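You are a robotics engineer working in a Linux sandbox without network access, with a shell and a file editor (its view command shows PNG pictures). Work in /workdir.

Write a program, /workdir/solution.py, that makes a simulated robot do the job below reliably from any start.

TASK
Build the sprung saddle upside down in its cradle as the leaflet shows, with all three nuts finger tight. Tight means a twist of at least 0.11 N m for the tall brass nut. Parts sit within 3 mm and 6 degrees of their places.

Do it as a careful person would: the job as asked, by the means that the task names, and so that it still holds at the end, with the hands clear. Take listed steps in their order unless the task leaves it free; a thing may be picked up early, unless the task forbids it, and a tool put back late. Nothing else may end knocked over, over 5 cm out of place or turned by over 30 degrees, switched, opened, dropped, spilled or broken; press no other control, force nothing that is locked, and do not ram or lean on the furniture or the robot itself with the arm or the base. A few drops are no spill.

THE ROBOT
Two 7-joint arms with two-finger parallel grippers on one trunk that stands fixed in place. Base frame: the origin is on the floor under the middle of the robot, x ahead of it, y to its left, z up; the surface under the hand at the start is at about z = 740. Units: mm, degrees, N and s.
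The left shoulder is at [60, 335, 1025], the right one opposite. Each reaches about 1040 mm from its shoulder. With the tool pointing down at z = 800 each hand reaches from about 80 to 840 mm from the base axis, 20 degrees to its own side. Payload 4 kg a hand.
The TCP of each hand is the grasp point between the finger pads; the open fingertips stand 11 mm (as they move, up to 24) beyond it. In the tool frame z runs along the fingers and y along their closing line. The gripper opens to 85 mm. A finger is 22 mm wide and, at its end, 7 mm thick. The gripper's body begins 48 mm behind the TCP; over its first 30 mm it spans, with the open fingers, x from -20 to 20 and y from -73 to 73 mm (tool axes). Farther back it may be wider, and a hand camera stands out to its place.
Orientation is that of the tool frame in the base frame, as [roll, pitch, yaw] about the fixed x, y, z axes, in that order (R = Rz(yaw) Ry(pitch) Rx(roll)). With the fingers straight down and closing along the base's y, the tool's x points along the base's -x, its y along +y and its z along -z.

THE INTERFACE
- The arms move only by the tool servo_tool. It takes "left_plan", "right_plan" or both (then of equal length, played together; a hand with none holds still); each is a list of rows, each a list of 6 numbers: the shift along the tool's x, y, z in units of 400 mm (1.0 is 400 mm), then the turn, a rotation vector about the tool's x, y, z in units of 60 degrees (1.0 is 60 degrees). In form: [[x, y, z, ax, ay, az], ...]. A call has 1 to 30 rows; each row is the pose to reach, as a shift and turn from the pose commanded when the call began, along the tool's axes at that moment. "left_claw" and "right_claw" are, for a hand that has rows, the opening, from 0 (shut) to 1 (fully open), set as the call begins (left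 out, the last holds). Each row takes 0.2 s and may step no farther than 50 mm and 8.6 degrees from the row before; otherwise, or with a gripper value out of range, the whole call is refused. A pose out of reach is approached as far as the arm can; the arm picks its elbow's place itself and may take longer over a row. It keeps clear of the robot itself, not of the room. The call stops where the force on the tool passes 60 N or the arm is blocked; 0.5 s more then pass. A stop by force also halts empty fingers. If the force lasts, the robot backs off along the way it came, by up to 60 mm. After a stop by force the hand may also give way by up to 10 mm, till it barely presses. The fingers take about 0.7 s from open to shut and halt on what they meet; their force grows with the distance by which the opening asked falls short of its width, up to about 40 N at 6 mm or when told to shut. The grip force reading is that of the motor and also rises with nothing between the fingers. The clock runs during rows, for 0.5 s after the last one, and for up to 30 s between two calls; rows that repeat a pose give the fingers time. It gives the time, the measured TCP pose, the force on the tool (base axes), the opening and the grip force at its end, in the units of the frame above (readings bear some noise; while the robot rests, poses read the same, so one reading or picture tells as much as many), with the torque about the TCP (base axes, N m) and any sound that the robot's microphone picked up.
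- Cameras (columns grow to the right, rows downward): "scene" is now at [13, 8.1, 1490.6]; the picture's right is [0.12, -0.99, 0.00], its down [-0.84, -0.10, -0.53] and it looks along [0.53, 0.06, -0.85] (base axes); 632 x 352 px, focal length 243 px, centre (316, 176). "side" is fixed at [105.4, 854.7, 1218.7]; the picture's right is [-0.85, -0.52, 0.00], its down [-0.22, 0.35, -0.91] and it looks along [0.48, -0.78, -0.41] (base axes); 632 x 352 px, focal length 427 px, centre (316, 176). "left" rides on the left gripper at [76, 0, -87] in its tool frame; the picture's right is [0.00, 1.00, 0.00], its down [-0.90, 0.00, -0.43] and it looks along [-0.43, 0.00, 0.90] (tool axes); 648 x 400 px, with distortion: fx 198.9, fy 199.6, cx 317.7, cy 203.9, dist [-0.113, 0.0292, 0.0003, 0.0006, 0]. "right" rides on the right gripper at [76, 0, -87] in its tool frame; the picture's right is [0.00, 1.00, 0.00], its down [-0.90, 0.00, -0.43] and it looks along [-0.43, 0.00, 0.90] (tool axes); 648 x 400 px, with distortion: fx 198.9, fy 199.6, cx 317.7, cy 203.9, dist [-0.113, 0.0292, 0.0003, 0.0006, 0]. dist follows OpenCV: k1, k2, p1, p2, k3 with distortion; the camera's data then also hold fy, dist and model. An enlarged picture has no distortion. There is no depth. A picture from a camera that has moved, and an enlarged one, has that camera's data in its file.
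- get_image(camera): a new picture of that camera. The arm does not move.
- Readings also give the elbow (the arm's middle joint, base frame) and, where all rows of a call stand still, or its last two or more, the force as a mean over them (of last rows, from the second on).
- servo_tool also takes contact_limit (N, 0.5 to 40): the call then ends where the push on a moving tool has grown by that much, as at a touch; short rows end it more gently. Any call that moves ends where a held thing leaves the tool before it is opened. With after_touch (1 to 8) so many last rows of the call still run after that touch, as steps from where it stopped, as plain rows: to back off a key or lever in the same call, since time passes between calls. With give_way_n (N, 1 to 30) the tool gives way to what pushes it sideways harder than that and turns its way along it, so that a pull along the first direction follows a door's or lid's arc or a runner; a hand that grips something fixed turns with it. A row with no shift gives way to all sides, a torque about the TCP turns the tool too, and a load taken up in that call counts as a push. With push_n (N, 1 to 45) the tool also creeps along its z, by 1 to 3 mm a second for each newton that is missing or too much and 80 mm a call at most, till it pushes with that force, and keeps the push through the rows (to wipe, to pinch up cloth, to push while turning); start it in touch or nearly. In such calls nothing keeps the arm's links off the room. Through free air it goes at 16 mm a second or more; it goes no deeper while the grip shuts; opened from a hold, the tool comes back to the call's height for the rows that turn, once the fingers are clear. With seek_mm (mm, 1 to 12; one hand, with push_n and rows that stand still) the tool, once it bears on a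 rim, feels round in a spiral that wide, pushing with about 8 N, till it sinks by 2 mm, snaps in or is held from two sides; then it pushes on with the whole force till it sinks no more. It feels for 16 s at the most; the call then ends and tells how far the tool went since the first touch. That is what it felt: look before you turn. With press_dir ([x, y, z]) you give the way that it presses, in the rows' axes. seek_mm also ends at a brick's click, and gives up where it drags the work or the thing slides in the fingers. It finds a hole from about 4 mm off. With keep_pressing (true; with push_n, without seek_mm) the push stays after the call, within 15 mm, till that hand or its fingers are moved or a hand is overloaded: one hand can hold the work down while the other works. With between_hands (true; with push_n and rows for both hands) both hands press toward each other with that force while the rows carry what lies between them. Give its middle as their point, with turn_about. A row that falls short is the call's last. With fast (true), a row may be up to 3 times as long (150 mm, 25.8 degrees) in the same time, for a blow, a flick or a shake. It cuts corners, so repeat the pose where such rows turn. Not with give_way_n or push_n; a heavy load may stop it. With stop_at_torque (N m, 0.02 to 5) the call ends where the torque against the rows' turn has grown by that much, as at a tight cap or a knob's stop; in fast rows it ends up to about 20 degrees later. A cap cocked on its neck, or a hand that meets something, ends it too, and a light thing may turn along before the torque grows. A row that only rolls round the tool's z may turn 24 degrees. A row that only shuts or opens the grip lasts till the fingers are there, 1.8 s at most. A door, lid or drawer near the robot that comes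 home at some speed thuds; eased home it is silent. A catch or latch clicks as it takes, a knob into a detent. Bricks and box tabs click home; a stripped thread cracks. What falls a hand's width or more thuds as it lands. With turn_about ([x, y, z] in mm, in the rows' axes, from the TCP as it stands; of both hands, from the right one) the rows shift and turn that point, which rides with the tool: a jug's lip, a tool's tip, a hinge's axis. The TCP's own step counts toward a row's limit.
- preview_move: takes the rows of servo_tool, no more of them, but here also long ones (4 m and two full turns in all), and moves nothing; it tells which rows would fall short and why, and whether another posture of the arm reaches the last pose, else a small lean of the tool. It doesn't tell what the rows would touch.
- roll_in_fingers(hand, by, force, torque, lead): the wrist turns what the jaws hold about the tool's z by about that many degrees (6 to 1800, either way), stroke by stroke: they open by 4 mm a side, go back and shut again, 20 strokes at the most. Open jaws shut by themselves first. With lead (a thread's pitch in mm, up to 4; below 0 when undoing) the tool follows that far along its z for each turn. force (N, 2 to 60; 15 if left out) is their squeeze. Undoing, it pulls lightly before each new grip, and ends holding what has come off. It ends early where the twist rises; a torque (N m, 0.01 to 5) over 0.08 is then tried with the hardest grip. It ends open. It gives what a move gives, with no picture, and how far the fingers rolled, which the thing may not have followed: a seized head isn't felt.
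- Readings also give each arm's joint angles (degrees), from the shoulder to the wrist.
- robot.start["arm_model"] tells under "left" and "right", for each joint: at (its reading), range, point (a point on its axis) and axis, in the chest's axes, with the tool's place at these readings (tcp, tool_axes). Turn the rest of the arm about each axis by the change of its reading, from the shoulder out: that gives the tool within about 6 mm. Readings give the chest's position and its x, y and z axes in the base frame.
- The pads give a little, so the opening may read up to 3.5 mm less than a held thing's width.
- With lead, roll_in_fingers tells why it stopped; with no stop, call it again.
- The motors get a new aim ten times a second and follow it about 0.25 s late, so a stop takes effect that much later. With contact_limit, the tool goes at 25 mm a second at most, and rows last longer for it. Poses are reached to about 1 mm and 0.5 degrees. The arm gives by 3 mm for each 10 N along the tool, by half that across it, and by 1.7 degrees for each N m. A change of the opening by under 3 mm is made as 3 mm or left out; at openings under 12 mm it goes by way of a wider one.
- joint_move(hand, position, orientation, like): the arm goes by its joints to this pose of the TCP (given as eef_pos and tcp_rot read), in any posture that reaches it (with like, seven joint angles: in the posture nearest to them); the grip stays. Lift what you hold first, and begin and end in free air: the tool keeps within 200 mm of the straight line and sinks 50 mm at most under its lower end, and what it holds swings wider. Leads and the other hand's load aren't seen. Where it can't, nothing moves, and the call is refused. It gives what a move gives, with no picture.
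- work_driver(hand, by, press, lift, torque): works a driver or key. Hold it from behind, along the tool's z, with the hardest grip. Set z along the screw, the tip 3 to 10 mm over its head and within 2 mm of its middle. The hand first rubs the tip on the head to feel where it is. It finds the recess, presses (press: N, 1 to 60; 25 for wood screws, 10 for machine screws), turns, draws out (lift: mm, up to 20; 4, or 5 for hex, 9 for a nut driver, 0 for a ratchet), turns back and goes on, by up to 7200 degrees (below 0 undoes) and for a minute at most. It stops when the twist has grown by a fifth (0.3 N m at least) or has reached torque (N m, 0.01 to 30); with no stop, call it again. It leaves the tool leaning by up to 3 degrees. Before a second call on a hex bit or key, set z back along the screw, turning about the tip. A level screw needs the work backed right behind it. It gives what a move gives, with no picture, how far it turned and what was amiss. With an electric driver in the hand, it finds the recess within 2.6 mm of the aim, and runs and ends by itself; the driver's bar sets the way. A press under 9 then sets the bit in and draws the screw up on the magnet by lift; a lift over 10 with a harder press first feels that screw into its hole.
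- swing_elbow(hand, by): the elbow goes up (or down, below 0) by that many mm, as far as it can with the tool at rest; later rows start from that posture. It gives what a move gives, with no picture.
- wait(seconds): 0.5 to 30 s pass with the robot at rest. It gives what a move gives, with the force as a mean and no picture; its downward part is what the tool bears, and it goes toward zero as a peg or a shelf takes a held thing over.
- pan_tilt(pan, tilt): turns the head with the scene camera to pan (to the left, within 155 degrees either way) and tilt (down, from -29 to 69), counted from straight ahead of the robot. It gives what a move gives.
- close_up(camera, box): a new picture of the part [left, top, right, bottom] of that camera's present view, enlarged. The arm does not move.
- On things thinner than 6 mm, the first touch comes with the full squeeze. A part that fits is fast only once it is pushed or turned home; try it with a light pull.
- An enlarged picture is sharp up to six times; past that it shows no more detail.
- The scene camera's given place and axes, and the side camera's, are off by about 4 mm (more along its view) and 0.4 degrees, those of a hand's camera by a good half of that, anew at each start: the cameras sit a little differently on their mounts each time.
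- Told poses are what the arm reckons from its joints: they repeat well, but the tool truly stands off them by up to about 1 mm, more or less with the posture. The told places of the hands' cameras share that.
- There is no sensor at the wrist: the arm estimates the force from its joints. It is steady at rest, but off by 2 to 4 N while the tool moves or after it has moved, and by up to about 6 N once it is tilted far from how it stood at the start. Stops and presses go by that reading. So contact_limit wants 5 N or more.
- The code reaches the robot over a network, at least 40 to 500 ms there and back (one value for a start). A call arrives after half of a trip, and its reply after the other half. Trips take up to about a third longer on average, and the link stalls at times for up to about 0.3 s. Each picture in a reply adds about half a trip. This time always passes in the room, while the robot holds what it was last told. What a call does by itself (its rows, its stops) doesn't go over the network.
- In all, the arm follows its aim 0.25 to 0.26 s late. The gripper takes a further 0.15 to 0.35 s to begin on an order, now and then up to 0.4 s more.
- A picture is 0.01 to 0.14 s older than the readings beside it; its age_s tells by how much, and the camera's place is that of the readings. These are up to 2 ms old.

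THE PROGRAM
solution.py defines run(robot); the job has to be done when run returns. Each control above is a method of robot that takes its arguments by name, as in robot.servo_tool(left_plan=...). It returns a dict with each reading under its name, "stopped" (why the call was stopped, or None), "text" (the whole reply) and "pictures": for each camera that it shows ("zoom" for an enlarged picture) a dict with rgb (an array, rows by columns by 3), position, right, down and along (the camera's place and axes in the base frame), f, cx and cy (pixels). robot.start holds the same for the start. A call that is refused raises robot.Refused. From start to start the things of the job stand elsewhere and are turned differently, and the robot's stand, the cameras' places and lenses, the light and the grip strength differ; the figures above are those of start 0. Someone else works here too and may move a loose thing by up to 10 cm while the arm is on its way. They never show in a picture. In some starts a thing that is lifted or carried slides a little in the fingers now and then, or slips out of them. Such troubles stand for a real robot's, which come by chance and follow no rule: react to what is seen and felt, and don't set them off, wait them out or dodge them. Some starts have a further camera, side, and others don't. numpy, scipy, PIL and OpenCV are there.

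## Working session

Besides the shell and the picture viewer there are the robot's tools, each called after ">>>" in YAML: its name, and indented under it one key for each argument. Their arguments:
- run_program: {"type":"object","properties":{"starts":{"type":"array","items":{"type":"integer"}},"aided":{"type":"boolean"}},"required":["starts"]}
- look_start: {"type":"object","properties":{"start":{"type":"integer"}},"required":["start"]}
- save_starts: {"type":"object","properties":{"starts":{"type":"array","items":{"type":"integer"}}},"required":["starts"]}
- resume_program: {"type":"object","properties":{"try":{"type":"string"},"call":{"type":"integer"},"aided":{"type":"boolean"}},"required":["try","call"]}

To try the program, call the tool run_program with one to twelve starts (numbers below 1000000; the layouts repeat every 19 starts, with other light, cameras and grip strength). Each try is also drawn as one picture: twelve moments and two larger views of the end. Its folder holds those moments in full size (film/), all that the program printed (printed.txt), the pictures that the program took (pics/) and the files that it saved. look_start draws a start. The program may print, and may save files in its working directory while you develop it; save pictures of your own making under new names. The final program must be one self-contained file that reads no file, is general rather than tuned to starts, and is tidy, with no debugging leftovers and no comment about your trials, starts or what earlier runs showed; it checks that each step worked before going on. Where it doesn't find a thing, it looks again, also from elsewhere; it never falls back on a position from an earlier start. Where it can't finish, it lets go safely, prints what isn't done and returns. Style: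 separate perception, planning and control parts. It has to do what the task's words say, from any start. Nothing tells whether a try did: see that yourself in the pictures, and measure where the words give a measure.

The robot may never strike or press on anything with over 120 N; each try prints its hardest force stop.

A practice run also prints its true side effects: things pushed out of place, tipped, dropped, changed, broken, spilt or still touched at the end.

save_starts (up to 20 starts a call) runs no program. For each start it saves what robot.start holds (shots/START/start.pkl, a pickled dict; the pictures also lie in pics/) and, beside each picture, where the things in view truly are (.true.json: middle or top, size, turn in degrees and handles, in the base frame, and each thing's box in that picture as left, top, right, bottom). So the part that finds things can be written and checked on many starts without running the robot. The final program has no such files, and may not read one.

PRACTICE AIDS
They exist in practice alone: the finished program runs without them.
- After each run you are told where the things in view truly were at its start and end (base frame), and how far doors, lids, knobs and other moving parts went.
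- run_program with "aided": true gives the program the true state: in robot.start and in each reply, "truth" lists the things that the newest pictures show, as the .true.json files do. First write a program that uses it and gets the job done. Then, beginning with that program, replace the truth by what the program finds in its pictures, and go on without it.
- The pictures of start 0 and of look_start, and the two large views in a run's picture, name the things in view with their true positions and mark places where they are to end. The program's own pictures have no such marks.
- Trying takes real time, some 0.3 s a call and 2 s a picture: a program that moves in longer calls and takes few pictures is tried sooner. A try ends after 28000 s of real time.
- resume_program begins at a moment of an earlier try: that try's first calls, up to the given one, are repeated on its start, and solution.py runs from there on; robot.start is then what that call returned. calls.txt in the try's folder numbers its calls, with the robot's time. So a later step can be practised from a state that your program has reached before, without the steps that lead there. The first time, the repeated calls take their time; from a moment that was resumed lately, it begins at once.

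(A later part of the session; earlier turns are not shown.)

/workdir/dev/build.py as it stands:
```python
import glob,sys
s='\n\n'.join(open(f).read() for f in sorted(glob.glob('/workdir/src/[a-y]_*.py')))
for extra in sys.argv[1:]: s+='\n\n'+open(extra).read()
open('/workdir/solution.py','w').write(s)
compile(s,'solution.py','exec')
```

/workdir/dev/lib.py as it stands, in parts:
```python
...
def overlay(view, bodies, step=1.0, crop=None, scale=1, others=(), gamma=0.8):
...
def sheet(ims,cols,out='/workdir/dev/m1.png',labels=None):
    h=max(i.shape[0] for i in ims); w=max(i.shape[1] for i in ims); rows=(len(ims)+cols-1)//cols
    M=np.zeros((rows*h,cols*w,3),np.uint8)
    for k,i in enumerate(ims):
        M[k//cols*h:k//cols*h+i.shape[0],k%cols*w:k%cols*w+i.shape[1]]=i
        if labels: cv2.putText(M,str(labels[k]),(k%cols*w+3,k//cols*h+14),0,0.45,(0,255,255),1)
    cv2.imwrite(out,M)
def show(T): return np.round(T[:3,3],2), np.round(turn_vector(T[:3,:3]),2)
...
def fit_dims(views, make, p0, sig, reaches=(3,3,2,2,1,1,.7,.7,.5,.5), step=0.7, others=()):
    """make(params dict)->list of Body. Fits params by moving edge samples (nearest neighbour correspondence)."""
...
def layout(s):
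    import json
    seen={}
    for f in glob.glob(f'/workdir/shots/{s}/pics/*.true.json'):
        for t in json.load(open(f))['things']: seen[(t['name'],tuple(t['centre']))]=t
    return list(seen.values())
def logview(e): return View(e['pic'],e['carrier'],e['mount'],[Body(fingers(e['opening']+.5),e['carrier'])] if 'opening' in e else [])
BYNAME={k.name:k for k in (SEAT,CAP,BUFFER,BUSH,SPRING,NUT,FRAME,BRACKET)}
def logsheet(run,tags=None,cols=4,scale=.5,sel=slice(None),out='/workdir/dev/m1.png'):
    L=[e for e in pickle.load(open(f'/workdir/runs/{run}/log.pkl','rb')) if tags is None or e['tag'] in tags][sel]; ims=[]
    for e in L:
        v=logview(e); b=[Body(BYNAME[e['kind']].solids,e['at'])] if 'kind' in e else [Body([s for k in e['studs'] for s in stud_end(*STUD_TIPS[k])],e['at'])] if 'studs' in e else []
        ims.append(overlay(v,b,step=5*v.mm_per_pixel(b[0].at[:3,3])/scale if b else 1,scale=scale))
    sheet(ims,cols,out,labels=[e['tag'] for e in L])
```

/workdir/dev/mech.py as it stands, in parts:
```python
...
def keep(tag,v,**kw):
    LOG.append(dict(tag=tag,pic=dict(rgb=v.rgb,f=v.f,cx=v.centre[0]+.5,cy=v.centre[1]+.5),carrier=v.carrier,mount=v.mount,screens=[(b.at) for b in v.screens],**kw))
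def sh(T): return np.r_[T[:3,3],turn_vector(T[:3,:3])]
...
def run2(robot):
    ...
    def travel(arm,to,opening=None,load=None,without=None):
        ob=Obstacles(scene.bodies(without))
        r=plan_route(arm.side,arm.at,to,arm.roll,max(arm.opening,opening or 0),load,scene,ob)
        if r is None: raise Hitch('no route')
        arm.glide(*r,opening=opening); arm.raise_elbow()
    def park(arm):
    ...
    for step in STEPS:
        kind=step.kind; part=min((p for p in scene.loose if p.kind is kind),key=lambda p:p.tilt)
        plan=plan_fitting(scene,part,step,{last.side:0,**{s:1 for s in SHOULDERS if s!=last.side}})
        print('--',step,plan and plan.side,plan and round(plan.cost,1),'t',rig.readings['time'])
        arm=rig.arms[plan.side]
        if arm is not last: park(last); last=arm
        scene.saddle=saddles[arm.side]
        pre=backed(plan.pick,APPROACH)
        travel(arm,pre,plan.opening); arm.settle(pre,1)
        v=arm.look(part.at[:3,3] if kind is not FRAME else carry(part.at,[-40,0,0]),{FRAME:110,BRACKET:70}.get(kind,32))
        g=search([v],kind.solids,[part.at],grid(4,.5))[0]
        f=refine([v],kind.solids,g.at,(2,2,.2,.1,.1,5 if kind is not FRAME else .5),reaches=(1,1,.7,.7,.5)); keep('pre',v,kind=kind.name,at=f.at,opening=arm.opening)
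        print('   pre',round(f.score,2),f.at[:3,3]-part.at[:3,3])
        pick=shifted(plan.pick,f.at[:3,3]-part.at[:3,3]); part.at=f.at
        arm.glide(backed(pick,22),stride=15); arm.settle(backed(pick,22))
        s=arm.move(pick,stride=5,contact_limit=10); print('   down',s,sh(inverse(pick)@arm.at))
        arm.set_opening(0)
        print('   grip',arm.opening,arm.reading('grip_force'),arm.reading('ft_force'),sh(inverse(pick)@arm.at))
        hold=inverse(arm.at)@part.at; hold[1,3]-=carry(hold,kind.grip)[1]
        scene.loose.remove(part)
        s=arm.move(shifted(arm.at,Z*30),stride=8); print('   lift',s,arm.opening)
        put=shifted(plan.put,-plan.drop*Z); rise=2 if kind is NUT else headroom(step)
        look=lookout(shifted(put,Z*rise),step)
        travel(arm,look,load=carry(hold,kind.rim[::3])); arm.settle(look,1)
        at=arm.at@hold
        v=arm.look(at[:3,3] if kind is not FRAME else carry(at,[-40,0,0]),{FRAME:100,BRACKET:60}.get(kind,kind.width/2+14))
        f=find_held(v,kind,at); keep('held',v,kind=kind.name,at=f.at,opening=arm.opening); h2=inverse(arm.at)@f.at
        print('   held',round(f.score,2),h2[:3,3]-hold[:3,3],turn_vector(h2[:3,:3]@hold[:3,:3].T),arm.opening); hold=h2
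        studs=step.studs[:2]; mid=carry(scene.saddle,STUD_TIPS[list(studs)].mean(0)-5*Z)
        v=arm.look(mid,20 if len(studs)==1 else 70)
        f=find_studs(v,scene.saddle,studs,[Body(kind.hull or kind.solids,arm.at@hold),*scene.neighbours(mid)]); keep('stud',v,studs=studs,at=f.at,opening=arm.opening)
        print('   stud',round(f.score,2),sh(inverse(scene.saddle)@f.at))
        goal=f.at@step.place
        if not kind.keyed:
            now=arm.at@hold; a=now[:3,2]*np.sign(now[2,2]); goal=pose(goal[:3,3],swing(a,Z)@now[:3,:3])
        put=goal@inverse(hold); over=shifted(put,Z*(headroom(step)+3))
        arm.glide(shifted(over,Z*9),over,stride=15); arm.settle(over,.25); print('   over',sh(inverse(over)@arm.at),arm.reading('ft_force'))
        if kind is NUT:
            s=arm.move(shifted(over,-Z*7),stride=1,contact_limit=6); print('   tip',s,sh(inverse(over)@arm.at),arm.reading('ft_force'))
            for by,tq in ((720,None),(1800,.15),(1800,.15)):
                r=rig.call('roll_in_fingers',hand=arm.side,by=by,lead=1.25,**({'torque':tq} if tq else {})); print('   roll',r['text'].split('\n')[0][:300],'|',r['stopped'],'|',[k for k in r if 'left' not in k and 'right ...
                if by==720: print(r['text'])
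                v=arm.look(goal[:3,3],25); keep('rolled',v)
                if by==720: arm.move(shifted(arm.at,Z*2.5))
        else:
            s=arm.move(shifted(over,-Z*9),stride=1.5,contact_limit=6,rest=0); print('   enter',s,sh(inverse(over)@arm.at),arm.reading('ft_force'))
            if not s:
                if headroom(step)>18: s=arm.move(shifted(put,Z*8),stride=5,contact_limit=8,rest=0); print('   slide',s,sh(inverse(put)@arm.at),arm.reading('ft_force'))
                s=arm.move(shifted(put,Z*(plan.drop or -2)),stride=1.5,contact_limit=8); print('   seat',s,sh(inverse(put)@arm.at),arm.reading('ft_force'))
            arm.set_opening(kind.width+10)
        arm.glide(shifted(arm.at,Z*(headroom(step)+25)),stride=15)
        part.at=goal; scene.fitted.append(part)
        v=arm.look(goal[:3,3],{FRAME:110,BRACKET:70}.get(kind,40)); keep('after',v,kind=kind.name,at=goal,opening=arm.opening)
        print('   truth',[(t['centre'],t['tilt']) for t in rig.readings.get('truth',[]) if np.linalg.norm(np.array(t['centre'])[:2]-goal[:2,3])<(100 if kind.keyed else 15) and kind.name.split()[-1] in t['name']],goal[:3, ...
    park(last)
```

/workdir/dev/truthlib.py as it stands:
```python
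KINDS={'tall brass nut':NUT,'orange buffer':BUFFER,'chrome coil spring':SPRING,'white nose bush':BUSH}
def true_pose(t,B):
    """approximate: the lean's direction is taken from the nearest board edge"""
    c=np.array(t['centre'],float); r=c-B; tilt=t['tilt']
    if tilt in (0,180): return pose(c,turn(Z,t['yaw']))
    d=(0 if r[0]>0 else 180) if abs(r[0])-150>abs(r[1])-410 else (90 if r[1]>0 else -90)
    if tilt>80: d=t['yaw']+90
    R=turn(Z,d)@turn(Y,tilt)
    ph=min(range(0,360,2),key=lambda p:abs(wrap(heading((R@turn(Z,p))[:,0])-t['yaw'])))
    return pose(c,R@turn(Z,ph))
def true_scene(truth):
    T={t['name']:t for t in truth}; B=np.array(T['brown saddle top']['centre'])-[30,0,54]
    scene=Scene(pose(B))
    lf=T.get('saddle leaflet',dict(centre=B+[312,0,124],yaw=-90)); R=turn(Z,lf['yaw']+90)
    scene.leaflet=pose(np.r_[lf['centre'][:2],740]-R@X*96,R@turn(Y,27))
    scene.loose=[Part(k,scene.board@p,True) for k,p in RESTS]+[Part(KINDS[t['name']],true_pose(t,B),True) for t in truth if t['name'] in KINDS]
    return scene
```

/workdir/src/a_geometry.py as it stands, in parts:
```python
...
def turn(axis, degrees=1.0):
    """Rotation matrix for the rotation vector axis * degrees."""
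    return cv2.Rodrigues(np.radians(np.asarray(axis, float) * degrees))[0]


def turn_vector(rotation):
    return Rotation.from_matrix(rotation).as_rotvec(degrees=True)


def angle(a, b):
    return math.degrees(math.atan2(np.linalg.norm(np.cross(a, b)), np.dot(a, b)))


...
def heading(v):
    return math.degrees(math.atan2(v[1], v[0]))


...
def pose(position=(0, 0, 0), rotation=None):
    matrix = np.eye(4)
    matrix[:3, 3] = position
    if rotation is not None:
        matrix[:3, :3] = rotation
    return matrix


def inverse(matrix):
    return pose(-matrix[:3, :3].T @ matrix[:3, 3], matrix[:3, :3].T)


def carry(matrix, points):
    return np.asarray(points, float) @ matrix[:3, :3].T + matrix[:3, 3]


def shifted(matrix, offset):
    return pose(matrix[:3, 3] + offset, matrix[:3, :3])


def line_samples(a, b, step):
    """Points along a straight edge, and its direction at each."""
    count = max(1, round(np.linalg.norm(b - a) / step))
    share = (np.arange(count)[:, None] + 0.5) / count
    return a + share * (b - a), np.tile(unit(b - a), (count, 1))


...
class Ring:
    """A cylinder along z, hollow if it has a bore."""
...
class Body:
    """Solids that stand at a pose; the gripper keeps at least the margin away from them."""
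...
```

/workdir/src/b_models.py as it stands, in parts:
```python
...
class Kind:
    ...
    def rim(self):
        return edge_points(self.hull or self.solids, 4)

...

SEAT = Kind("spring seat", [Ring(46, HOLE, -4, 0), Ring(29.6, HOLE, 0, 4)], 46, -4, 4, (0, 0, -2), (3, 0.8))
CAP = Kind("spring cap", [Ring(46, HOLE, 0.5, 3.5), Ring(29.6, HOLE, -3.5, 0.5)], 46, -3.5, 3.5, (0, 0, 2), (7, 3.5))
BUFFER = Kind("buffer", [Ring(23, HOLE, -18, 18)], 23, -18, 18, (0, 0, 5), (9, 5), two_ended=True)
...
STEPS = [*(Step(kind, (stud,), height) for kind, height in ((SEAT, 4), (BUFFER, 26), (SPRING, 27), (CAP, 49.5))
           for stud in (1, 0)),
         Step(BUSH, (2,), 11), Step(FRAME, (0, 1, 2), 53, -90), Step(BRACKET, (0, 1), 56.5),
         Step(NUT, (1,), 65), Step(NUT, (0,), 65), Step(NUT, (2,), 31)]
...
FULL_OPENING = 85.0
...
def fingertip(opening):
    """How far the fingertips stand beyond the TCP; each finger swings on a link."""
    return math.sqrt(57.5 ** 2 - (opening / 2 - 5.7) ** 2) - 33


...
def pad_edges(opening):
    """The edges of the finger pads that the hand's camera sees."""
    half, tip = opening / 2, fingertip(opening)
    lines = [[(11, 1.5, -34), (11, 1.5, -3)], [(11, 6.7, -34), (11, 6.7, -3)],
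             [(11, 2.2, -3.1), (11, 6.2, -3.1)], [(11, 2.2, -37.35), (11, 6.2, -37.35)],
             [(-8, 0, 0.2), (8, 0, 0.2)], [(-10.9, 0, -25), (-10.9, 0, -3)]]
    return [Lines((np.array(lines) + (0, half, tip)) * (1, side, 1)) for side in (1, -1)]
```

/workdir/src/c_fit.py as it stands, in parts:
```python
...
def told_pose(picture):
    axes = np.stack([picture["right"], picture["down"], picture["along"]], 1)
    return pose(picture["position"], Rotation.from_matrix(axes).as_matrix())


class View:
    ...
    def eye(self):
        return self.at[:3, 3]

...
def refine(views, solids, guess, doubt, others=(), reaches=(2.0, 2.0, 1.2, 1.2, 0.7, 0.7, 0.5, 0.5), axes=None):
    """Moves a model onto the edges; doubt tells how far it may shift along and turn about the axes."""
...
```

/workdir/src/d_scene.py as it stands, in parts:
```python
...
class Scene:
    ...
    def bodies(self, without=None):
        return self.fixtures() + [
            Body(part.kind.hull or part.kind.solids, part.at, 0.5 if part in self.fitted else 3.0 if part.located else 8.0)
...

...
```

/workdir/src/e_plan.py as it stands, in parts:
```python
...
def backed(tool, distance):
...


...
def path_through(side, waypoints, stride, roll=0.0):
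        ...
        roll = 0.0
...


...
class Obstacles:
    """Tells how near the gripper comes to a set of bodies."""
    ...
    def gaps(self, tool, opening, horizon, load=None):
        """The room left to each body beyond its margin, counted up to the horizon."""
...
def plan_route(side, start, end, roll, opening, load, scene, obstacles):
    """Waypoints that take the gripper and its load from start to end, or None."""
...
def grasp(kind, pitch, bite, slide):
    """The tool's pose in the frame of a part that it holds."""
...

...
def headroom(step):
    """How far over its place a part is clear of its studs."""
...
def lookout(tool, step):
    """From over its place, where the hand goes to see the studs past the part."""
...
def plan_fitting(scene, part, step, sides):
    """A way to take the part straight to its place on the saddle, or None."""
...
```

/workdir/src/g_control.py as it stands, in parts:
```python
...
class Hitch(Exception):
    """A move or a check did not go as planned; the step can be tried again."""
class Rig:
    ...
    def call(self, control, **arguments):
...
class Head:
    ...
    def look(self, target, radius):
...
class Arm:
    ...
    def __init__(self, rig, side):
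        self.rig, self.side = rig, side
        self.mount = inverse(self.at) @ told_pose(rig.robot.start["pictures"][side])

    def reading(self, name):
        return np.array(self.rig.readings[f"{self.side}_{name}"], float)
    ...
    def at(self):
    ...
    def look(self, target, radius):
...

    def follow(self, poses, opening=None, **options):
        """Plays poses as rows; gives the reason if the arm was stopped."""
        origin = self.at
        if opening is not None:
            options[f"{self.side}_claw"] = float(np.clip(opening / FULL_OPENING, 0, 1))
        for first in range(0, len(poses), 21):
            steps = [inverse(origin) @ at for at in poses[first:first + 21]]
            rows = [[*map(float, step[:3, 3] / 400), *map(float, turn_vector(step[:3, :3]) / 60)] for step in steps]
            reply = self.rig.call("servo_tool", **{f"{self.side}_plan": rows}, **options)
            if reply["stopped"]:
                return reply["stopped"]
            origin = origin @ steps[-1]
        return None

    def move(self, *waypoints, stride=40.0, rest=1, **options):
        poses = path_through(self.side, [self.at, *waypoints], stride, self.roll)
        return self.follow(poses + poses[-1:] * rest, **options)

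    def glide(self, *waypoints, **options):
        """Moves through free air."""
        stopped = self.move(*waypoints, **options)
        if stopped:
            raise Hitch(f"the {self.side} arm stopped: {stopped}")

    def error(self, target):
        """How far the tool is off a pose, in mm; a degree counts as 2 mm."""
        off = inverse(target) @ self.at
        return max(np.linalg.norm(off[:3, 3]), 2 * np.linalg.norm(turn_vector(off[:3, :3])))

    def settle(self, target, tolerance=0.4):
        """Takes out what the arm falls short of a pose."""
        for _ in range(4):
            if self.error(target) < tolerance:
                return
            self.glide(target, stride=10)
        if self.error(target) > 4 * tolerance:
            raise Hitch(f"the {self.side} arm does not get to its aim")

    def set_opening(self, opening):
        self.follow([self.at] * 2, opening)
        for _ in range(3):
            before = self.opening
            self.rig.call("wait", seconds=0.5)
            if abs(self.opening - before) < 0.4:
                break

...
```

```bash
cd /workdir/dev; cat > t8.py <<'E'
exec(open('lib.py').read())
truth=layout(0); scene=true_scene(truth); B=scene.board[:3,3]
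last='right'
for step in STEPS[:2]:
    kind=step.kind; part=min((p for p in scene.loose if p.kind is kind),key=lambda p:p.tilt)
    plan=plan_fitting(scene,part,step,{'right':0,'left':1})
    print(step,part.at[:3,3],show(plan.pick),show(plan.put),plan.drop)
    hold=inverse(plan.pick)@part.at; scene.loose.remove(part)
    put=shifted(plan.put,-plan.drop*Z); look=lookout(shifted(put,Z*headroom(step)),step)
    st=shifted(plan.pick,30*Z); ob=Obstacles(scene.bodies()); load=carry(hold,kind.rim[::3])
    r=plan_route('right',st,look,0,46,load,scene,ob)
    for k,t in enumerate(path_through('right',[st,*r],40.)):
        print(k+1,t[:3,3],round(heading(t[:3,0])),round(angle(t[:3,2],-Z)),ob.gaps(t,46,25,load).min().round(1))
    part.at=scene.saddle@step.place; scene.fitted.append(part)
E
python3 t8.py; cd ../runs; python3 - <<'E'
import cv2,numpy as np
a=[cv2.imread(f) for f in ('008_start0/film/10_68s.png','008_start0/film/11_71s.png','009_start0/film/10_91s.png','009_start0/film/11_102s.png')]
print(a[0].shape)
cv2.imwrite('/workdir/dev/m1.png',np.vstack([np.hstack(a[:2]),np.hstack(a[2:])]))
E
```

```text
spring seat on the far rear stud [ 555. -115.  765.] (array([ 555.  , -115.  ,  784.04]), array([166.3 ,  68.88,   0.  ])) (array([610.  ,  17.  , 813.04]), array([173.87,  46.59,   0.  ])) 2
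1 [ 555.   -115.    836.52] 45 0 25.0
2 [ 555. -115.  859.] 45 0 25.0
3 [561.5  -77.83 870.25] 40 0 25.0
4 [568.   -40.67 881.49] 35 0 25.0
5 [574.49  -3.5  892.74] 30 0 17.8
6 [574.49  -3.5  892.74] 30 0 17.8
spring seat on the near rear stud [ 625. -115.  765.] (array([ 625.  , -115.  ,  784.04]), array([166.3 ,  68.88,   0.  ])) (array([500.  ,  17.  , 813.04]), array([166.3 ,  68.88,   0.  ])) 2
1 [ 625.   -115.    836.52] 45 0 25.0
2 [ 625. -115.  859.] 45 0 25.0
3 [ 585. -115.  859.] 45 0 25.0
4 [556.5  -89.25 867.43] 45 0 25.0
5 [528.   -63.5  875.87] 45 0 25.0
6 [499.51 -37.74 884.3 ] 45 0 22.2
7 [471.01 -11.99 892.74] 45 0 17.8
8 [471.01 -11.99 892.74] 45 0 17.8
9 [471.01 -11.99 892.74] 45 0 17.8
(400, 640, 3)
```

View /workdir/dev/m1.png

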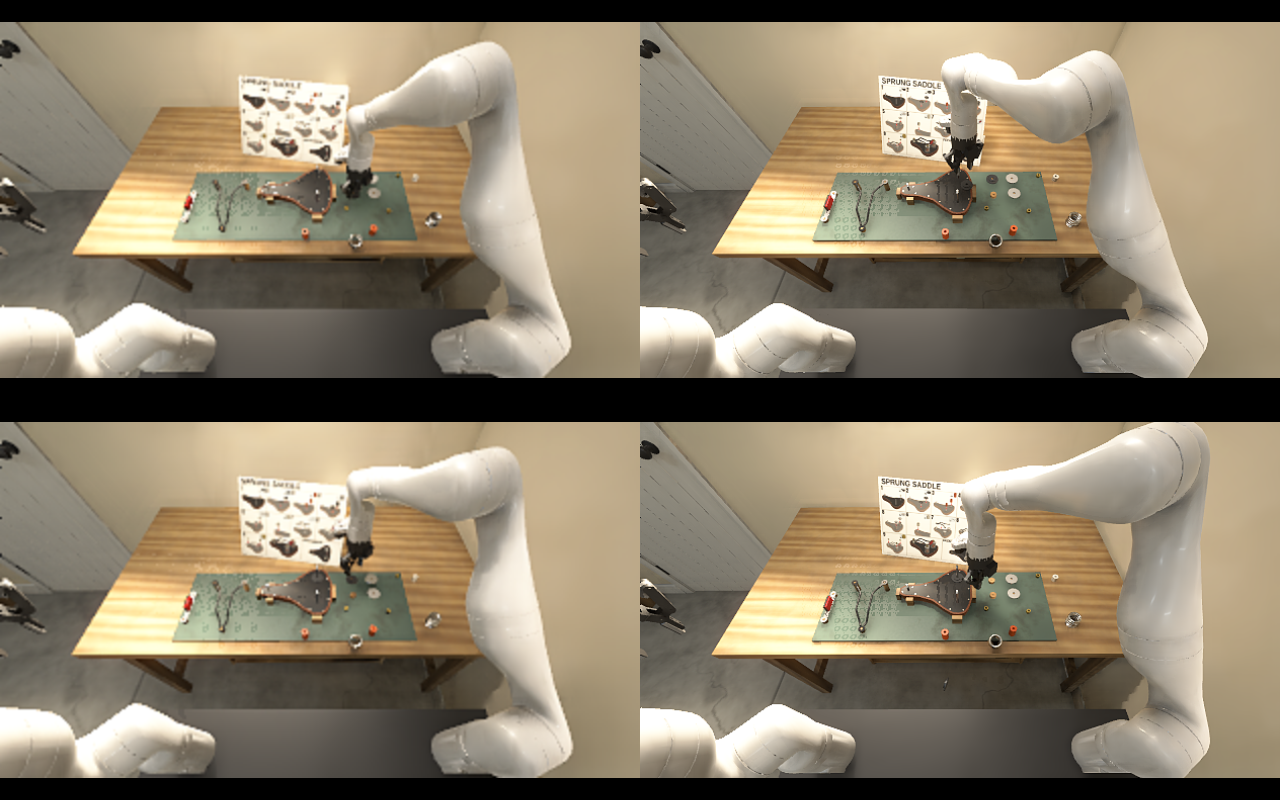

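```bash
cd /workdir; cat dev/arm.py; cat runs/010_start19/printed.txt
```

```text
np.set_printoptions(precision=2,suppress=True,linewidth=200)
def sh(T): return np.r_[T[:3,3],turn_vector(T[:3,:3])]
def run(robot):
    rig=Rig(robot); arm=rig.arms['right']; T=pose([520,-200,900],attitude(15))
    print(arm.move(T)); print('first',sh(inverse(T)@arm.at))
    def raw(rows,tag,**kw):
        r=rig.call('servo_tool',right_plan=[[x/400,y/400,z/400,0,0,0] for x,y,z in rows],**kw); print(tag,sh(inverse(T)@arm.at),arm.reading('ft_force'),r['stopped'])
    for k in range(3): raw([(0,0,0)]*2,'zero')
    rig.call('wait',seconds=2); print('wait',sh(inverse(T)@arm.at))
    for k in range(6): raw([(.2,0,0)]*2,'x+.2')
    for k in range(6): raw([(-.2,0,0)]*2,'x-.2')
    for k in range(3): raw([(0,.5,0)]*2,'y+.5')
    for k in range(3): raw([(0,-.5,0)]*2,'y-.5')
    for k in range(4): raw([(0,0,1),(0,0,2),(0,0,3)],'z+3')
    for k in range(2): raw([(0,0,-2),(0,0,-4),(0,0,-6)],'z-6')
    for k in range(3): raw([(0,0,-10),(0,0,-5),(0,0,0),(0,0,0)],'updown')
    for k in range(2): raw([(10,0,0),(5,0,0),(0,0,0),(0,0,0)],'xback')
    for k in range(2): raw([(-10,0,0),(-5,0,0),(0,0,0),(0,0,0)],'-xback')
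None
first [ 0.77  0.21  0.2  -0.1   0.    0.  ]
zero [ 0.75  0.3   0.2  -0.1   0.    0.  ] [-1.2 -0.1 -0.5] None
zero [ 0.65  0.28  0.2  -0.1   0.    0.  ] [-1.3 -0.2 -0.5] None
zero [ 0.75  0.3   0.2  -0.1   0.    0.  ] [-1.2 -0.2 -0.5] None
wait [ 0.65  0.28  0.2  -0.1   0.    0.  ]
x+.2 [ 0.75  0.3   0.2  -0.1   0.    0.  ] [-1.3 -0.3 -0.4] None
x+.2 [ 0.65  0.28  0.2  -0.1   0.    0.  ] [-1.2 -0.1 -0.5] None
x+.2 [ 0.75  0.3   0.2  -0.1   0.    0.  ] [-1.2 -0.1 -0.4] None
x+.2 [ 0.75  0.3   0.2  -0.1   0.    0.  ] [-1.2  0.  -0.5] None
x+.2 [ 0.75  0.3   0.2  -0.1   0.    0.  ] [-1.2 -0.2 -0.4] None
x+.2 [ 1.57  0.32  0.2  -0.1   0.    0.  ] [-1.5 -0.4 -1.1] None
x-.2 [ 1.57  0.32  0.   -0.1   0.    0.  ] [-1.5 -0.4 -1.1] None
x-.2 [ 1.57  0.32  0.1  -0.1   0.    0.  ] [-1.5 -0.4 -1.2] None
x-.2 [ 0.44 -0.09  0.   -0.1   0.    0.  ] [-1.  -0.5 -0.8] None
x-.2 [ 0.53 -0.06  0.   -0.1   0.    0.  ] [-0.9 -0.5 -0.7] None
x-.2 [ 0.53 -0.06  0.   -0.1   0.    0.  ] [-1.  -0.6 -0.9] None
x-.2 [ 0.53 -0.06  0.   -0.1   0.    0.  ] [-0.9 -0.5 -0.9] None
y+.5 [ 0.25  1.   -0.2  -0.1   0.    0.  ] [-0.7 -0.1 -0.6] None
y+.5 [ 0.35  1.02 -0.2  -0.1   0.    0.  ] [-0.8 -0.1 -0.6] None
y+.5 [-0.18  1.82 -0.1  -0.1   0.    0.  ] [-0.5 -0.3 -0.9] None
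y-.5 [ 0.18  0.88 -0.1  -0.1   0.    0.  ] [-1.1 -0.2 -0.9] None
y-.5 [ 0.15  0.97  0.   -0.1   0.    0.  ] [-1.1 -0.3 -0.9] None
y-.5 [ 0.75 -0.11 -0.1  -0.1   0.    0.  ] [-1.  -0.5 -0.8] None
z+3 [ 0.66 -0.13  2.5  -0.1   0.    0.  ] [-0.3 -0.4 -0.5] None
z+3 [ 0.1   0.03  6.   -0.1   0.    0.  ] [-0.2  0.1 -0.3] None
z+3 [ 0.27 -0.24  8.5  -0.1   0.    0.  ] [ 0.5  0.3 -0.2] None
z+3 [ 0.27 -0.24 11.8  -0.1   0.    0.  ] [-0.1  0.8  0. ] None
z-6 [-0.17 -0.15  5.1  -0.1   0.    0.  ] [-0.5  0.4  0.1] None
z-6 [ 0.27 -0.24 -0.5  -0.1   0.    0.  ] [-0.3  0.  -1.4] None
updown [ 0.03 -0.1  -0.2  -0.1   0.    0.  ] [-0.4 -0.5 -0.9] None
updown [ 0.19  0.05  0.   -0.1   0.    0.  ] [ 0.5  0.2 -0.7] None
updown [ 0.   0.   0.  -0.1  0.   0. ] [ 0.   0.7 -0.7] None
xback [-0.01  0.41  0.1  -0.1   0.    0.  ] [ 0.9 -0.2 -1.2] None
xback [ 0.36  0.2  -1.1  -0.1   0.    0.  ] [-0.2  0.9 -1.3] None
-xback [ 0.35  0.61 -0.7  -0.1   0.    0.  ] [-1.5 -0.5 -1.8] None
-xback [ 0.19  0.05 -0.4  -0.1   0.    0.  ] [-1.  -0.4 -0.5] None
```

```bash
cd /workdir; python3 - <<'E'
import re
s=open('src/g_control.py').read()
s=s.replace('''        self.mount = inverse(self.at) @ told_pose(rig.robot.start["pictures"][side])
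''','''        self.mount = inverse(self.at) @ told_pose(rig.robot.start["pictures"][side])
        self.aim = self.at      # the commanded pose, from which rows are counted
''')
a=s.index('    def follow(self'); b=s.index('    def set_opening')
s=s[:a]+'''    def follow(self, poses, opening=None, **options):
        """Plays poses as rows; gives the reason if the arm was stopped."""
        if opening is not None:
            options[f"{self.side}_claw"] = float(np.clip(opening / FULL_OPENING, 0, 1))
        for first in range(0, len(poses), 21):
            steps = [inverse(self.aim) @ at for at in poses[first:first + 21]]
            rows = [[*map(float, step[:3, 3] / 400), *map(float, turn_vector(step[:3, :3]) / 60)] for step in steps]
            stopped = self.rig.call("servo_tool", **{f"{self.side}_plan": rows}, **options)["stopped"]
            self.aim = self.at if stopped else self.aim @ steps[-1]
            if stopped:
                return stopped
        return None

    def move(self, *waypoints, stride=40.0, rest=1, **options):
        poses = path_through(self.side, [self.aim, *waypoints], stride, self.roll)
        return self.follow(poses + poses[-1:] * rest, **options)

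    def glide(self, *waypoints, **options):
        """Moves through free air, where the readings also correct what is believed of the aim."""
        stopped = self.move(*waypoints, **options)
        if stopped:
            raise Hitch(f"the {self.side} arm stopped: {stopped}")
        self.aim = blend(self.aim, self.at, 0.35 if self.error(self.aim) < 1.5 else 1.0)

    def error(self, target):
        """How far the tool is off a pose, in mm; a degree counts as 2 mm."""
        off = inverse(target) @ self.at
        return max(np.linalg.norm(off[:3, 3]), 2 * np.linalg.norm(turn_vector(off[:3, :3])))

    def settle(self, target, tolerance):
        """Comes down on a pose anew until the tool stands on it."""
        for _ in range(3):
            if self.error(target) < tolerance:
                return
            self.glide(backed(target, 4), target, stride=8)
        if self.error(target) > 2.5:
            raise Hitch(f"the {self.side} arm does not get to its aim")

'''+s[b:]
s=s.replace("self.follow([self.at] * 2, opening)","self.follow([self.aim] * 2, opening)")
open('src/g_control.py','w').write(s)
s=open('src/a_geometry.py').read()
s=s.replace('''def line_samples(''','''def blend(a, b, share):
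    """The pose that lies this share of the way from a to b."""
    step = inverse(a) @ b
    return a @ pose(share * step[:3, 3], turn(turn_vector(step[:3, :3]), share))


def line_samples(''',1)
open('src/a_geometry.py','w').write(s)
s=open('src/b_models.py').read()
s=s.replace("(0, 0, -2), (3, 0.8))","(0, 0, -2), (5, 3))")
open('src/b_models.py','w').write(s)
s=open('dev/mech.py').read()
s=s.replace("arm.settle(pre,1)","arm.settle(pre,1.5)").replace("arm.settle(backed(pick,22))","arm.settle(backed(pick,22),.9)").replace("arm.settle(look,1)","arm.settle(look,1.5)").replace("arm.settle(over,.25)","arm.settle(over,.7)")
s=s.replace("s=arm.move(shifted(arm.at,Z*30),stride=8)","s=arm.move(shifted(arm.aim,Z*30),stride=8)")
s=s.replace("arm.glide(*r,opening=opening)","arm.glide(*r,opening=opening,stride=40 if load is None else 22)")
old=s[s.index("            s=arm.move(shifted(over,-Z*9),stride=1.5"):s.index("            arm.set_opening(kind.width+10)")]
new='''            end=shifted(put,Z*(plan.drop or -2))
            for k in range(4):
                s=arm.move(end,stride=4,contact_limit=10); print('   down',bool(s),sh(inverse(put)@arm.at),arm.reading('ft_force'))
                if not s or arm.at[2,3]<end[2,3]+3: break
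'''
s=s.replace(old,new)
s=s.replace("                v=arm.look(goal[:3,3],25); keep('rolled',v)","                arm.aim=arm.at; v=arm.look(goal[:3,3],25); keep('rolled',v)")
open('dev/mech.py','w').write(s)
E
cd dev; python3 build.py truthlib.py mech.py
```

```text
(no output)
```

>>> run_program:
  starts: [19]
  aided: true

```text
start 19: the program ran to its end; ended at 184 s after 115 calls; force stops 0; side effects: none; picture: runs/011_start19/film.png
truly, at the start (base frame, mm): black spring seat middle [625.0, -115.0, 765.0], turned -90.0 degrees; orange buffer middle [388.0, 57.0, 767.0], turned -4.0 degrees; chrome coil spring middle [362.0, -105.0, 769.0], turned 72.0 degrees; silver spring cap middle [625.0, -190.0, 764.0], turned -90.0 degrees; black spring seat middle [555.0, -115.0, 765.0], turned -90.0 degrees; orange buffer middle [400.0, -167.0, 767.0], turned 150.0 degrees; chrome coil spring middle [443.0, -380.0, 763.0], turned 80.0 degrees; silver spring cap middle [555.0, -190.0, 764.0], turned -90.0 degrees; white nose bush middle [640.0, -364.0, 751.0], turned -25.0 degrees; black rail frame middle [500.0, 340.0, 780.0], turned 0.0 degrees; red reflector bracket middle [505.0, 480.0, 778.0], turned -90.0 degrees; tall brass nut middle [649.0, -298.0, 754.0], turned 105.0 degrees; tall brass nut middle [496.0, -86.0, 754.0], turned -149.0 degrees; tall brass nut middle [484.0, -235.0, 754.0], turned -132.0 degrees; brown saddle top middle [555.0, 95.0, 803.0], turned -90.0 degrees; saddle job board middle [525.0, 95.0, 768.0], turned -90.0 degrees
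truly, at the end (base frame, mm): black spring seat middle [501.0, 18.0, 793.0], turned -83.0 degrees; orange buffer middle [611.0, 17.0, 815.0], turned -65.0 degrees; chrome coil spring middle [362.0, -105.0, 769.0], turned 72.0 degrees; silver spring cap middle [625.0, -190.0, 764.0], turned -90.0 degrees; black spring seat middle [611.0, 18.0, 793.0], turned -105.0 degrees; orange buffer middle [501.0, 18.0, 815.0], turned -165.0 degrees; chrome coil spring middle [442.0, -390.0, 763.0], turned 81.0 degrees; silver spring cap middle [555.0, -190.0, 764.0], turned -90.0 degrees; white nose bush middle [640.0, -364.0, 751.0], turned -25.0 degrees; black rail frame middle [500.0, 340.0, 780.0], turned 0.0 degrees; red reflector bracket middle [505.0, 480.0, 778.0], turned -90.0 degrees; tall brass nut middle [649.0, -298.0, 754.0], turned 105.0 degrees; tall brass nut middle [496.0, -86.0, 754.0], turned -149.0 degrees; tall brass nut middle [484.0, -235.0, 754.0], turned -132.0 degrees
rue [  0.71   0.29 -67.51   0.03  -0.06   0.1 ] [-1.4  0.2  0. ]
   down True [  0.64   0.22 -67.31   0.03  -0.16  -0.  ] [-1.7  0.4 -0.4]
   down True [  0.57   0.15 -67.31   0.03  -0.06   0.  ] [-1.5  0.4 -0.3]
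   truth [([500.0, 17.0, 793.0], 0)] [500.63  16.81 792.08]
-- buffer on the far rear stud right 1.7 t 116.5
   pre 0.73 [ 0.38  0.12 -0.15]
   down None [ 0.19  0.14  0.56  0.    0.1  -0.3 ]
   grip 22.8 36.0 [-0.3  0.3 -0.5] [ 0.19  0.14 -0.44  0.    0.1  -0.3 ]
   lift None 22.8
   held 0.66 [-1.96 -0.08  2.41] [ 0.07  1.35 -0.87] 22.8
   stud 0.77 [ 0.84  0.53 -0.   -0.    0.   -0.  ]
   over [ 0.1  -0.31 -0.34  0.27  0.01 -0.  ] [ 0.3  0.5 -1. ]
   down True [ -0.61  -0.16 -59.04   0.27   0.21  -0.1 ] [-0.5  0.4  0.7]
   down True [ -0.56  -0.24 -58.94  -0.13  -0.09  -0.  ] [-0.1 -0.3 -0.6]
   down True [ -0.7   -0.21 -58.94  -0.04   0.21  -0.2 ] [ 0.6  0.2 -0.2]
   down True [ -1.1   -0.1  -58.53  -0.03   0.11  -0.1 ] [-0.4  0.1 -1.2]
   truth [([611.0, 17.0, 815.0], 0)] [611.03  17.49 814.06]
-- buffer on the near rear stud right 1.1 t 144.8
   pre 0.7 [ 0.43  0.09 -0.13]
   down None [-0.33  0.29 -0.02 -0.3  -0.    0.2 ]
   grip 22.8 35.9 [0.8 0.8 0.3] [-0.33  0.29 -0.22 -0.   -0.    0.1 ]
   lift None 22.8
   held 0.69 [-1.52 -0.08  1.87] [-0.01  1.27  0.13] 22.8
   stud 0.8 [ 0.75  0.05 -0.   -0.    0.   -0.  ]
   over [ 0.32  0.01  0.44 -0.12  0.03 -0.  ] [ 0.6 -0.7 -0.7]
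   down False [-0.73 -0.21  1.06 -0.12  0.03  0.1 ] [-1.6 -1.5  0.4]
   truth [([501.0, 18.0, 815.0], 0)] [500.94  16.97 814.08]
-- coil spring on the far rear stud right 0.8 t 172.1
   pre 0.44 [ 0.01 -0.04 -0.  ]
   down None [-0.02 -0.04 -0.67 -0.2  -0.1  -0.1 ]
   grip 42.0 35.4 [-0.6  0.   0. ] [-0.02 -0.04 -0.87 -0.2  -0.1  -0.1 ]
   lift None 35.5
Traceback (most recent call last):
  File "solution.py", line 1213, in run
    try: run2(robot)
         ~~~~^^^^^^^
  File "solution.py", line 1266, in run2
    travel(arm,look,load=carry(hold,kind.rim[::3])); arm.settle(look,1.5)
    ~~~~~~^^^^^^^^^^^^^^^^^^^^^^^^^^^^^^^^^^^^^^^^^
  File "solution.py", line 1222, in travel
    arm.glide(*r,opening=opening,stride=40 if load is None else 22); arm.raise_elbow()
    ~~~~~~~~~^^^^^^^^^^^^^^^^^^^^^^^^^^^^^^^^^^^^^^^^^^^^^^^^^^^^^^
  File "solution.py", line 1154, in glide
    raise Hitch(f"the {self.side} arm stopped: {stopped}")
<run_path>.Hitch: the right arm stopped: stopped in row 1 (right hand): the held thing left the tool; the commanded pose is now the measured one
```

```bash
cd /workdir; cat runs/011_start19/printed.txt | cut -c1-200 | head -40; cd dev; python3 -c "
exec(open('lib.py').read())
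logsheet('011_start19',cols=4,scale=.55,sel=slice(-13,None))"
```

```text
B [525.  95. 749.] 14
left pads 0.8 saddle 0.75 [-0.03  0.01  0.05 -0.    0.   -0.1 ] [-0.04 -0.11  0.01 -0.07 -0.01 -0.09]
right pads 0.79 saddle 0.75 [ 0.15 -0.09  0.06 -0.01  0.01  0.02] [ 0.12  0.04  0.04  0.01 -0.06 -0.  ]
-- spring seat on the far rear stud right 6.8 t 52.1
   pre 0.46 [ 0.38  0.02 -0.13]
   down None [ 0.28 -0.26  0.01 -0.    0.   -0.  ]
   grip 44.4 35.8 [0.4 0.3 0. ] [ 0.35 -0.19 -0.19 -0.    0.1  -0.  ]
   lift None 44.4
   held 0.48 [-1.27 -0.02  1.75] [ 0.03 -0.11  0.06] 44.4
   stud 0.8 [-0.06  0.18  0.   -0.    0.   -0.  ]
   over [ 0.29  0.07  0.04 -0.17 -0.    0.1 ] [-0.8  0.5 -1.8]
   down True [  0.65   0.42 -56.36  -0.17  -0.     0.1 ] [-0.9 -0.3  0.1]
   down True [  0.51   0.46 -56.06  -0.17  -0.     0.1 ] [-1.  -0.1 -0.1]
   down False [-0.97 -0.31 -3.47  0.23  0.2   0.1 ] [ 0.7  0.4 -0.5]
   truth [([610.0, 18.0, 793.0], 0)] [610.13  17.13 792.06]
-- spring seat on the near rear stud right 6.8 t 86.1
   pre 0.45 [ 0.09  0.22 -0.13]
   down None [ 0.2  -0.19  0.61 -0.1   0.   -0.2 ]
   grip 44.4 36.1 [ 0.4 -1.2  0.6] [ 0.34 -0.19  0.31 -0.1  -0.    0.1 ]
   lift None 44.4
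   held 0.49 [-1.14 -0.04  1.77] [ 0.03 -0.27  0.09] 44.4
   stud 0.79 [ 0.44 -0.1   0.   -0.    0.   -0.  ]
   over [ 0.2  -0.08 -0.62  0.03 -0.26 -0.  ] [-0.9  0.5  0.1]
   down True [  0.57   0.57 -67.21   0.03  -0.16   0.1 ] [-0.9 -0.1 -0.1]
   down True [  0.71   0.29 -67.51   0.03  -0.06   0.1 ] [-1.4  0.2  0. ]
   down True [  0.64   0.22 -67.31   0.03  -0.16  -0.  ] [-1.7  0.4 -0.4]
   down True [  0.57   0.15 -67.31   0.03  -0.06   0.  ] [-1.5  0.4 -0.3]
   truth [([500.0, 17.0, 793.0], 0)] [500.63  16.81 792.08]
-- buffer on the far rear stud right 1.7 t 116.5
   pre 0.73 [ 0.38  0.12 -0.15]
   down None [ 0.19  0.14  0.56  0.    0.1  -0.3 ]
   grip 22.8 36.0 [-0.3  0.3 -0.5] [ 0.19  0.14 -0.44  0.    0.1  -0.3 ]
   lift None 22.8
   held 0.66 [-1.96 -0.08  2.41] [ 0.07  1.35 -0.87] 22.8
   stud 0.77 [ 0.84  0.53 -0.   -0.    0.   -0.  ]
   over [ 0.1  -0.31 -0.34  0.27  0.01 -0.  ] [ 0.3  0.5 -1. ]
   down True [ -0.61  -0.16 -59.04   0.27   0.21  -0.1 ] [-0.5  0.4  0.7]
   down True [ -0.56  -0.24 -58.94  -0.13  -0.09  -0.  ] [-0.1 -0.3 -0.6]
   down True [ -0.7   -0.21 -58.94  -0.04   0.21  -0.2 ] [ 0.6  0.2 -0.2]
   down True [ -1.1   -0.1  -58.53  -0.03   0.11  -0.1 ] [-0.4  0.1 -1.2]
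```

View /workdir/dev/m1.png

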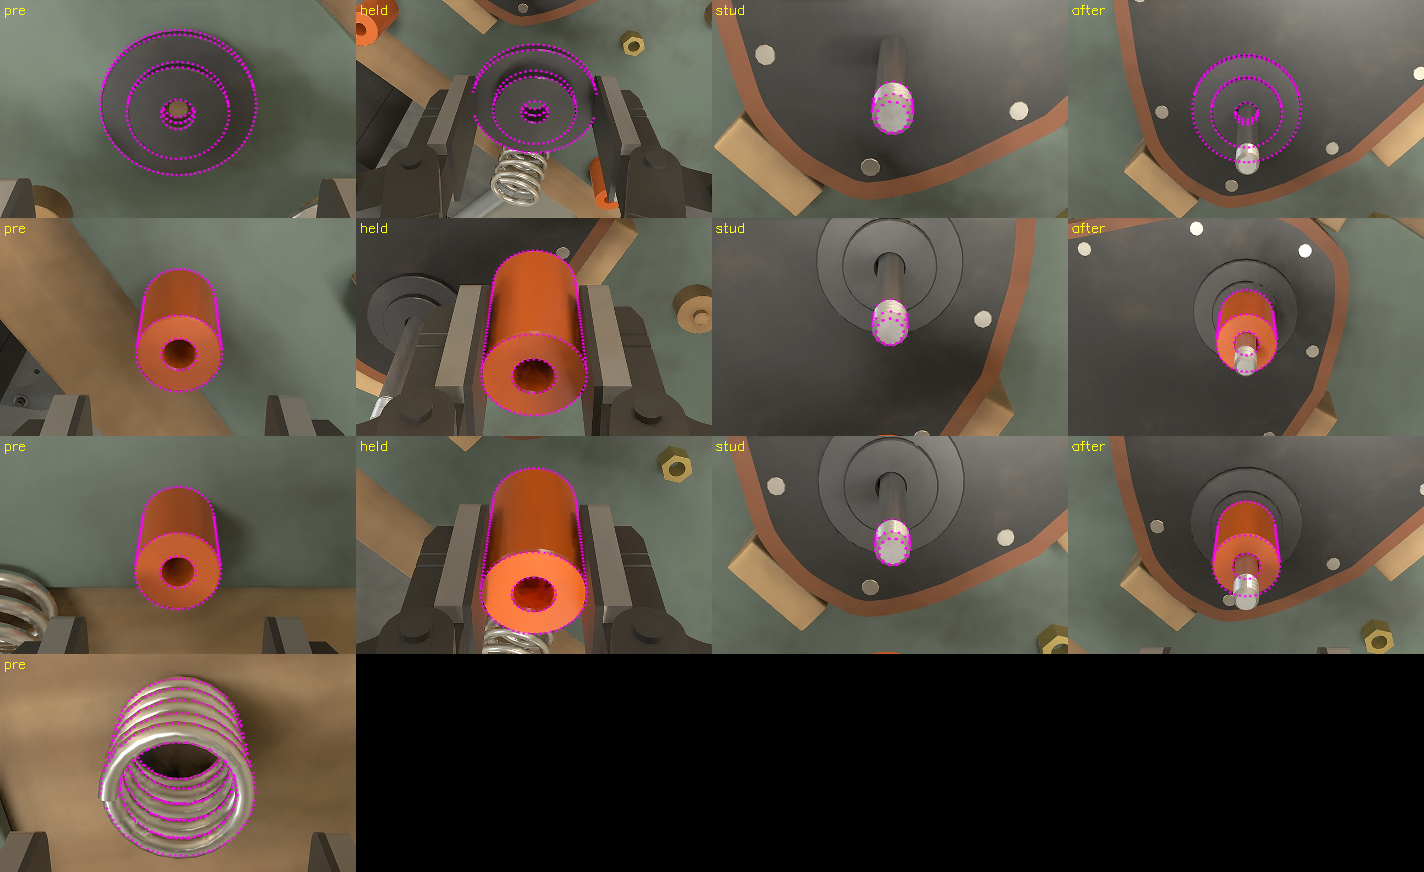

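```bash
cd /workdir/dev; cat > t9.py <<'E'
exec(open('lib.py').read())
L=pickle.load(open('/workdir/runs/011_start19/log.pkl','rb'))
for i,e in enumerate(L):
    if e['tag'] in('pre','held','after'):
        v=logview(e); k=BYNAME[e['kind']]; print(e['tag'],k.name,'dist',np.linalg.norm(v.eye-e['at'][:3,3]).round(1),'f',round(v.f,1),v.rgb.shape)
        if k is BUFFER:
            at=e['at']
            if e['tag']=='held': at=e['carrier']@grasp(k,0,9,0).__class__(np.eye(4)) if False else at
            mk=lambda p:[Body([Ring(p['D'],p['d'],-p['h']/2,p['h']/2)],pose(at[:3,3]+[p['x'],p['y'],p['z']],at[:3,:3]))]
            fit_dims([v],mk,dict(D=23,d=9.6,h=36,x=0,y=0,z=0),dict(D=1,d=1,h=.01,x=2,y=2,z=3 if e['tag']=='held' else .01),reaches=(1,1,.7,.7,.5,.5,.4,.4))
        if k is SEAT:
            at=e['at']
            mk=lambda p:[Body([Ring(p['D'],p['d'],-4,p['t']),Ring(p['b'],p['d'],p['t'],4)],pose(at[:3,3]+[p['x'],p['y'],p['z']],at[:3,:3]))]
            fit_dims([v],mk,dict(D=46,d=9.6,b=29.6,t=0,x=0,y=0,z=0),dict(D=1,d=1,b=1,t=1,x=2,y=2,z=.01),reaches=(1,1,.7,.7,.5,.5,.4,.4))
E
python3 t9.py; ls ../runs/011_start19/film ../runs/011_start19/pics | tail -30; cat ../runs/011_start19/pics/$(ls ../runs/011_start19/pics | grep json | grep -v true| tail -1)
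```

```text
pre spring seat dist 173.7 f 1067.8 (398, 648, 3)
score 0.5865642337775197 {'D': 45.82, 'd': 9.69, 'b': 29.07, 't': -0.36, 'x': -0.02, 'y': 0.08, 'z': -0.0}
held spring seat dist 129.1 f 625.1 (398, 648, 3)
score 0.5316220501448 {'D': 45.52, 'd': 9.66, 'b': 29.65, 't': 0.33, 'x': 0.06, 'y': 0.03, 'z': 0.0}
after spring seat dist 216.4 f 1054.9 (398, 648, 3)
score 0.4111255224830903 {'D': 45.81, 'd': 9.86, 'b': 28.99, 't': -1.78, 'x': -0.07, 'y': 0.16, 'z': -0.0}
pre spring seat dist 173.6 f 1066.3 (398, 648, 3)
score 0.5984709314518211 {'D': 45.82, 'd': 9.69, 'b': 29.07, 't': -0.4, 'x': 0.02, 'y': -0.05, 'z': -0.0}
held spring seat dist 128.6 f 621.8 (398, 648, 3)
score 0.49129570616096596 {'D': 46.39, 'd': 10.01, 'b': 29.73, 't': -0.38, 'x': -0.07, 'y': -0.04, 'z': -0.0}
after spring seat dist 275.9 f 1165.3 (398, 648, 3)
score 0.5604620571359804 {'D': 46.15, 'd': 9.93, 'b': 29.36, 't': 0.36, 'x': 0.07, 'y': 0.01, 'z': -0.0}
pre buffer dist 176.7 f 1086.8 (398, 648, 3)
score 0.7655269569302647 {'D': 22.89, 'd': 9.73, 'h': 36.0, 'x': 0.04, 'y': 0.06, 'z': -0.0}
held buffer dist 132.8 f 954.4 (398, 648, 3)
score 0.7111201999327675 {'D': 23.0, 'd': 9.96, 'h': 36.0, 'x': 0.04, 'y': 0.06, 'z': 0.13}
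after buffer dist 264.0 f 1167.0 (398, 648, 3)
score 0.757245071519206 {'D': 23.06, 'd': 9.72, 'h': 36.0, 'x': -0.21, 'y': -0.19, 'z': -0.0}
pre buffer dist 176.9 f 1089.5 (398, 648, 3)
score 0.8434561461142864 {'D': 22.9, 'd': 8.66, 'h': 36.0, 'x': 0.09, 'y': -0.0, 'z': -0.0}
held buffer dist 131.6 f 953.2 (398, 648, 3)
score 0.7219545707781596 {'D': 23.22, 'd': 9.99, 'h': 36.0, 'x': -0.39, 'y': -0.39, 'z': -0.7}
after buffer dist 205.6 f 1001.5 (398, 648, 3)
score 0.7272718597109914 {'D': 23.11, 'd': 9.51, 'h': 36.0, 'x': 0.32, 'y': 0.46, 'z': -0.0}
pre coil spring dist 173.1 f 1064.9 (398, 648, 3)
050_zoom.json
050_zoom.png
060_zoom.json
060_zoom.png
064_zoom.json
064_zoom.png
074_zoom.json
074_zoom.png
075_zoom.json
075_zoom.png
087_zoom.json
087_zoom.png
089_zoom.json
089_zoom.png
099_zoom.json
099_zoom.png
100_zoom.json
100_zoom.png
110_zoom.json
110_zoom.png
114_zoom.json
114_zoom.png
123_zoom.json
123_zoom.png
124_zoom.json
124_zoom.png
131_zoom.json
131_zoom.png
133_zoom.json
133_zoom.png
{"position": [517.6, -393.2, 920.3], "right": [-0.1716, -0.9852, 0.0021], "down": [-0.8883, 0.1557, 0.4321], "along": [-0.426, 0.0722, -0.9018], "f": 1064.9, "cx": 330.9, "cy": 192.6, "age_s": 0.042}
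```

```bash
cd /workdir/dev; cat > t9.py <<'E'
exec(open('lib.py').read())
L=pickle.load(open('/workdir/runs/011_start19/log.pkl','rb')); ims=[]
for i,e in enumerate(L):
    if e['tag']=='held':
        v=logview(e); v.screens=[]; k=BYNAME[e['kind']]
        print(k.name,show(inverse(e['carrier'])@e['at']),fingertip(e['opening']))
        f=refine([v],pad_edges(e['opening']),e['carrier'],(2,2,2,.01,.01,.01),[Body(k.solids,e['at'])],reaches=(2,2,1,1,.7,.5)); print('  pads',f.score,show(inverse(e['carrier'])@f.at))
        ims.append(overlay(v,[Body(pad_edges(e['opening']),e['carrier']),Body(k.solids,e['at'])],step=1.2,scale=1.1))
sheet(ims,2)
E
python3 t9.py
```

```text
spring seat (array([-1.65, -0.02, 18.78]), array([166.21,  68.96,   0.31])) 22.081757415681643
  pads 0.7556332363125322 (array([-1.13, -0.05,  1.44]), array([0., 0., 0.]))
spring seat (array([-1.48, -0.03, 18.3 ]), array([-166.28,  -68.85,   -0.46])) 22.081757415681643
  pads 0.7363247843300906 (array([-1.14, -0.06,  1.45]), array([-0.,  0.,  0.]))
buffer (array([-2.18, -0.08, 23.06]), array([-155.75,  -88.89,    1.6 ])) 24.216780755299403
  pads 0.7997349870018289 (array([-2.65, -0.09,  3.06]), array([-0.,  0., -0.]))
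buffer (array([-1.19, -0.08, 22.3 ]), array([  46.32, -172.7 ,   -0.47])) 24.216780755299403
  pads 0.8002027734320541 (array([-1.99, -0.07,  2.32]), array([-0., -0.,  0.]))
```

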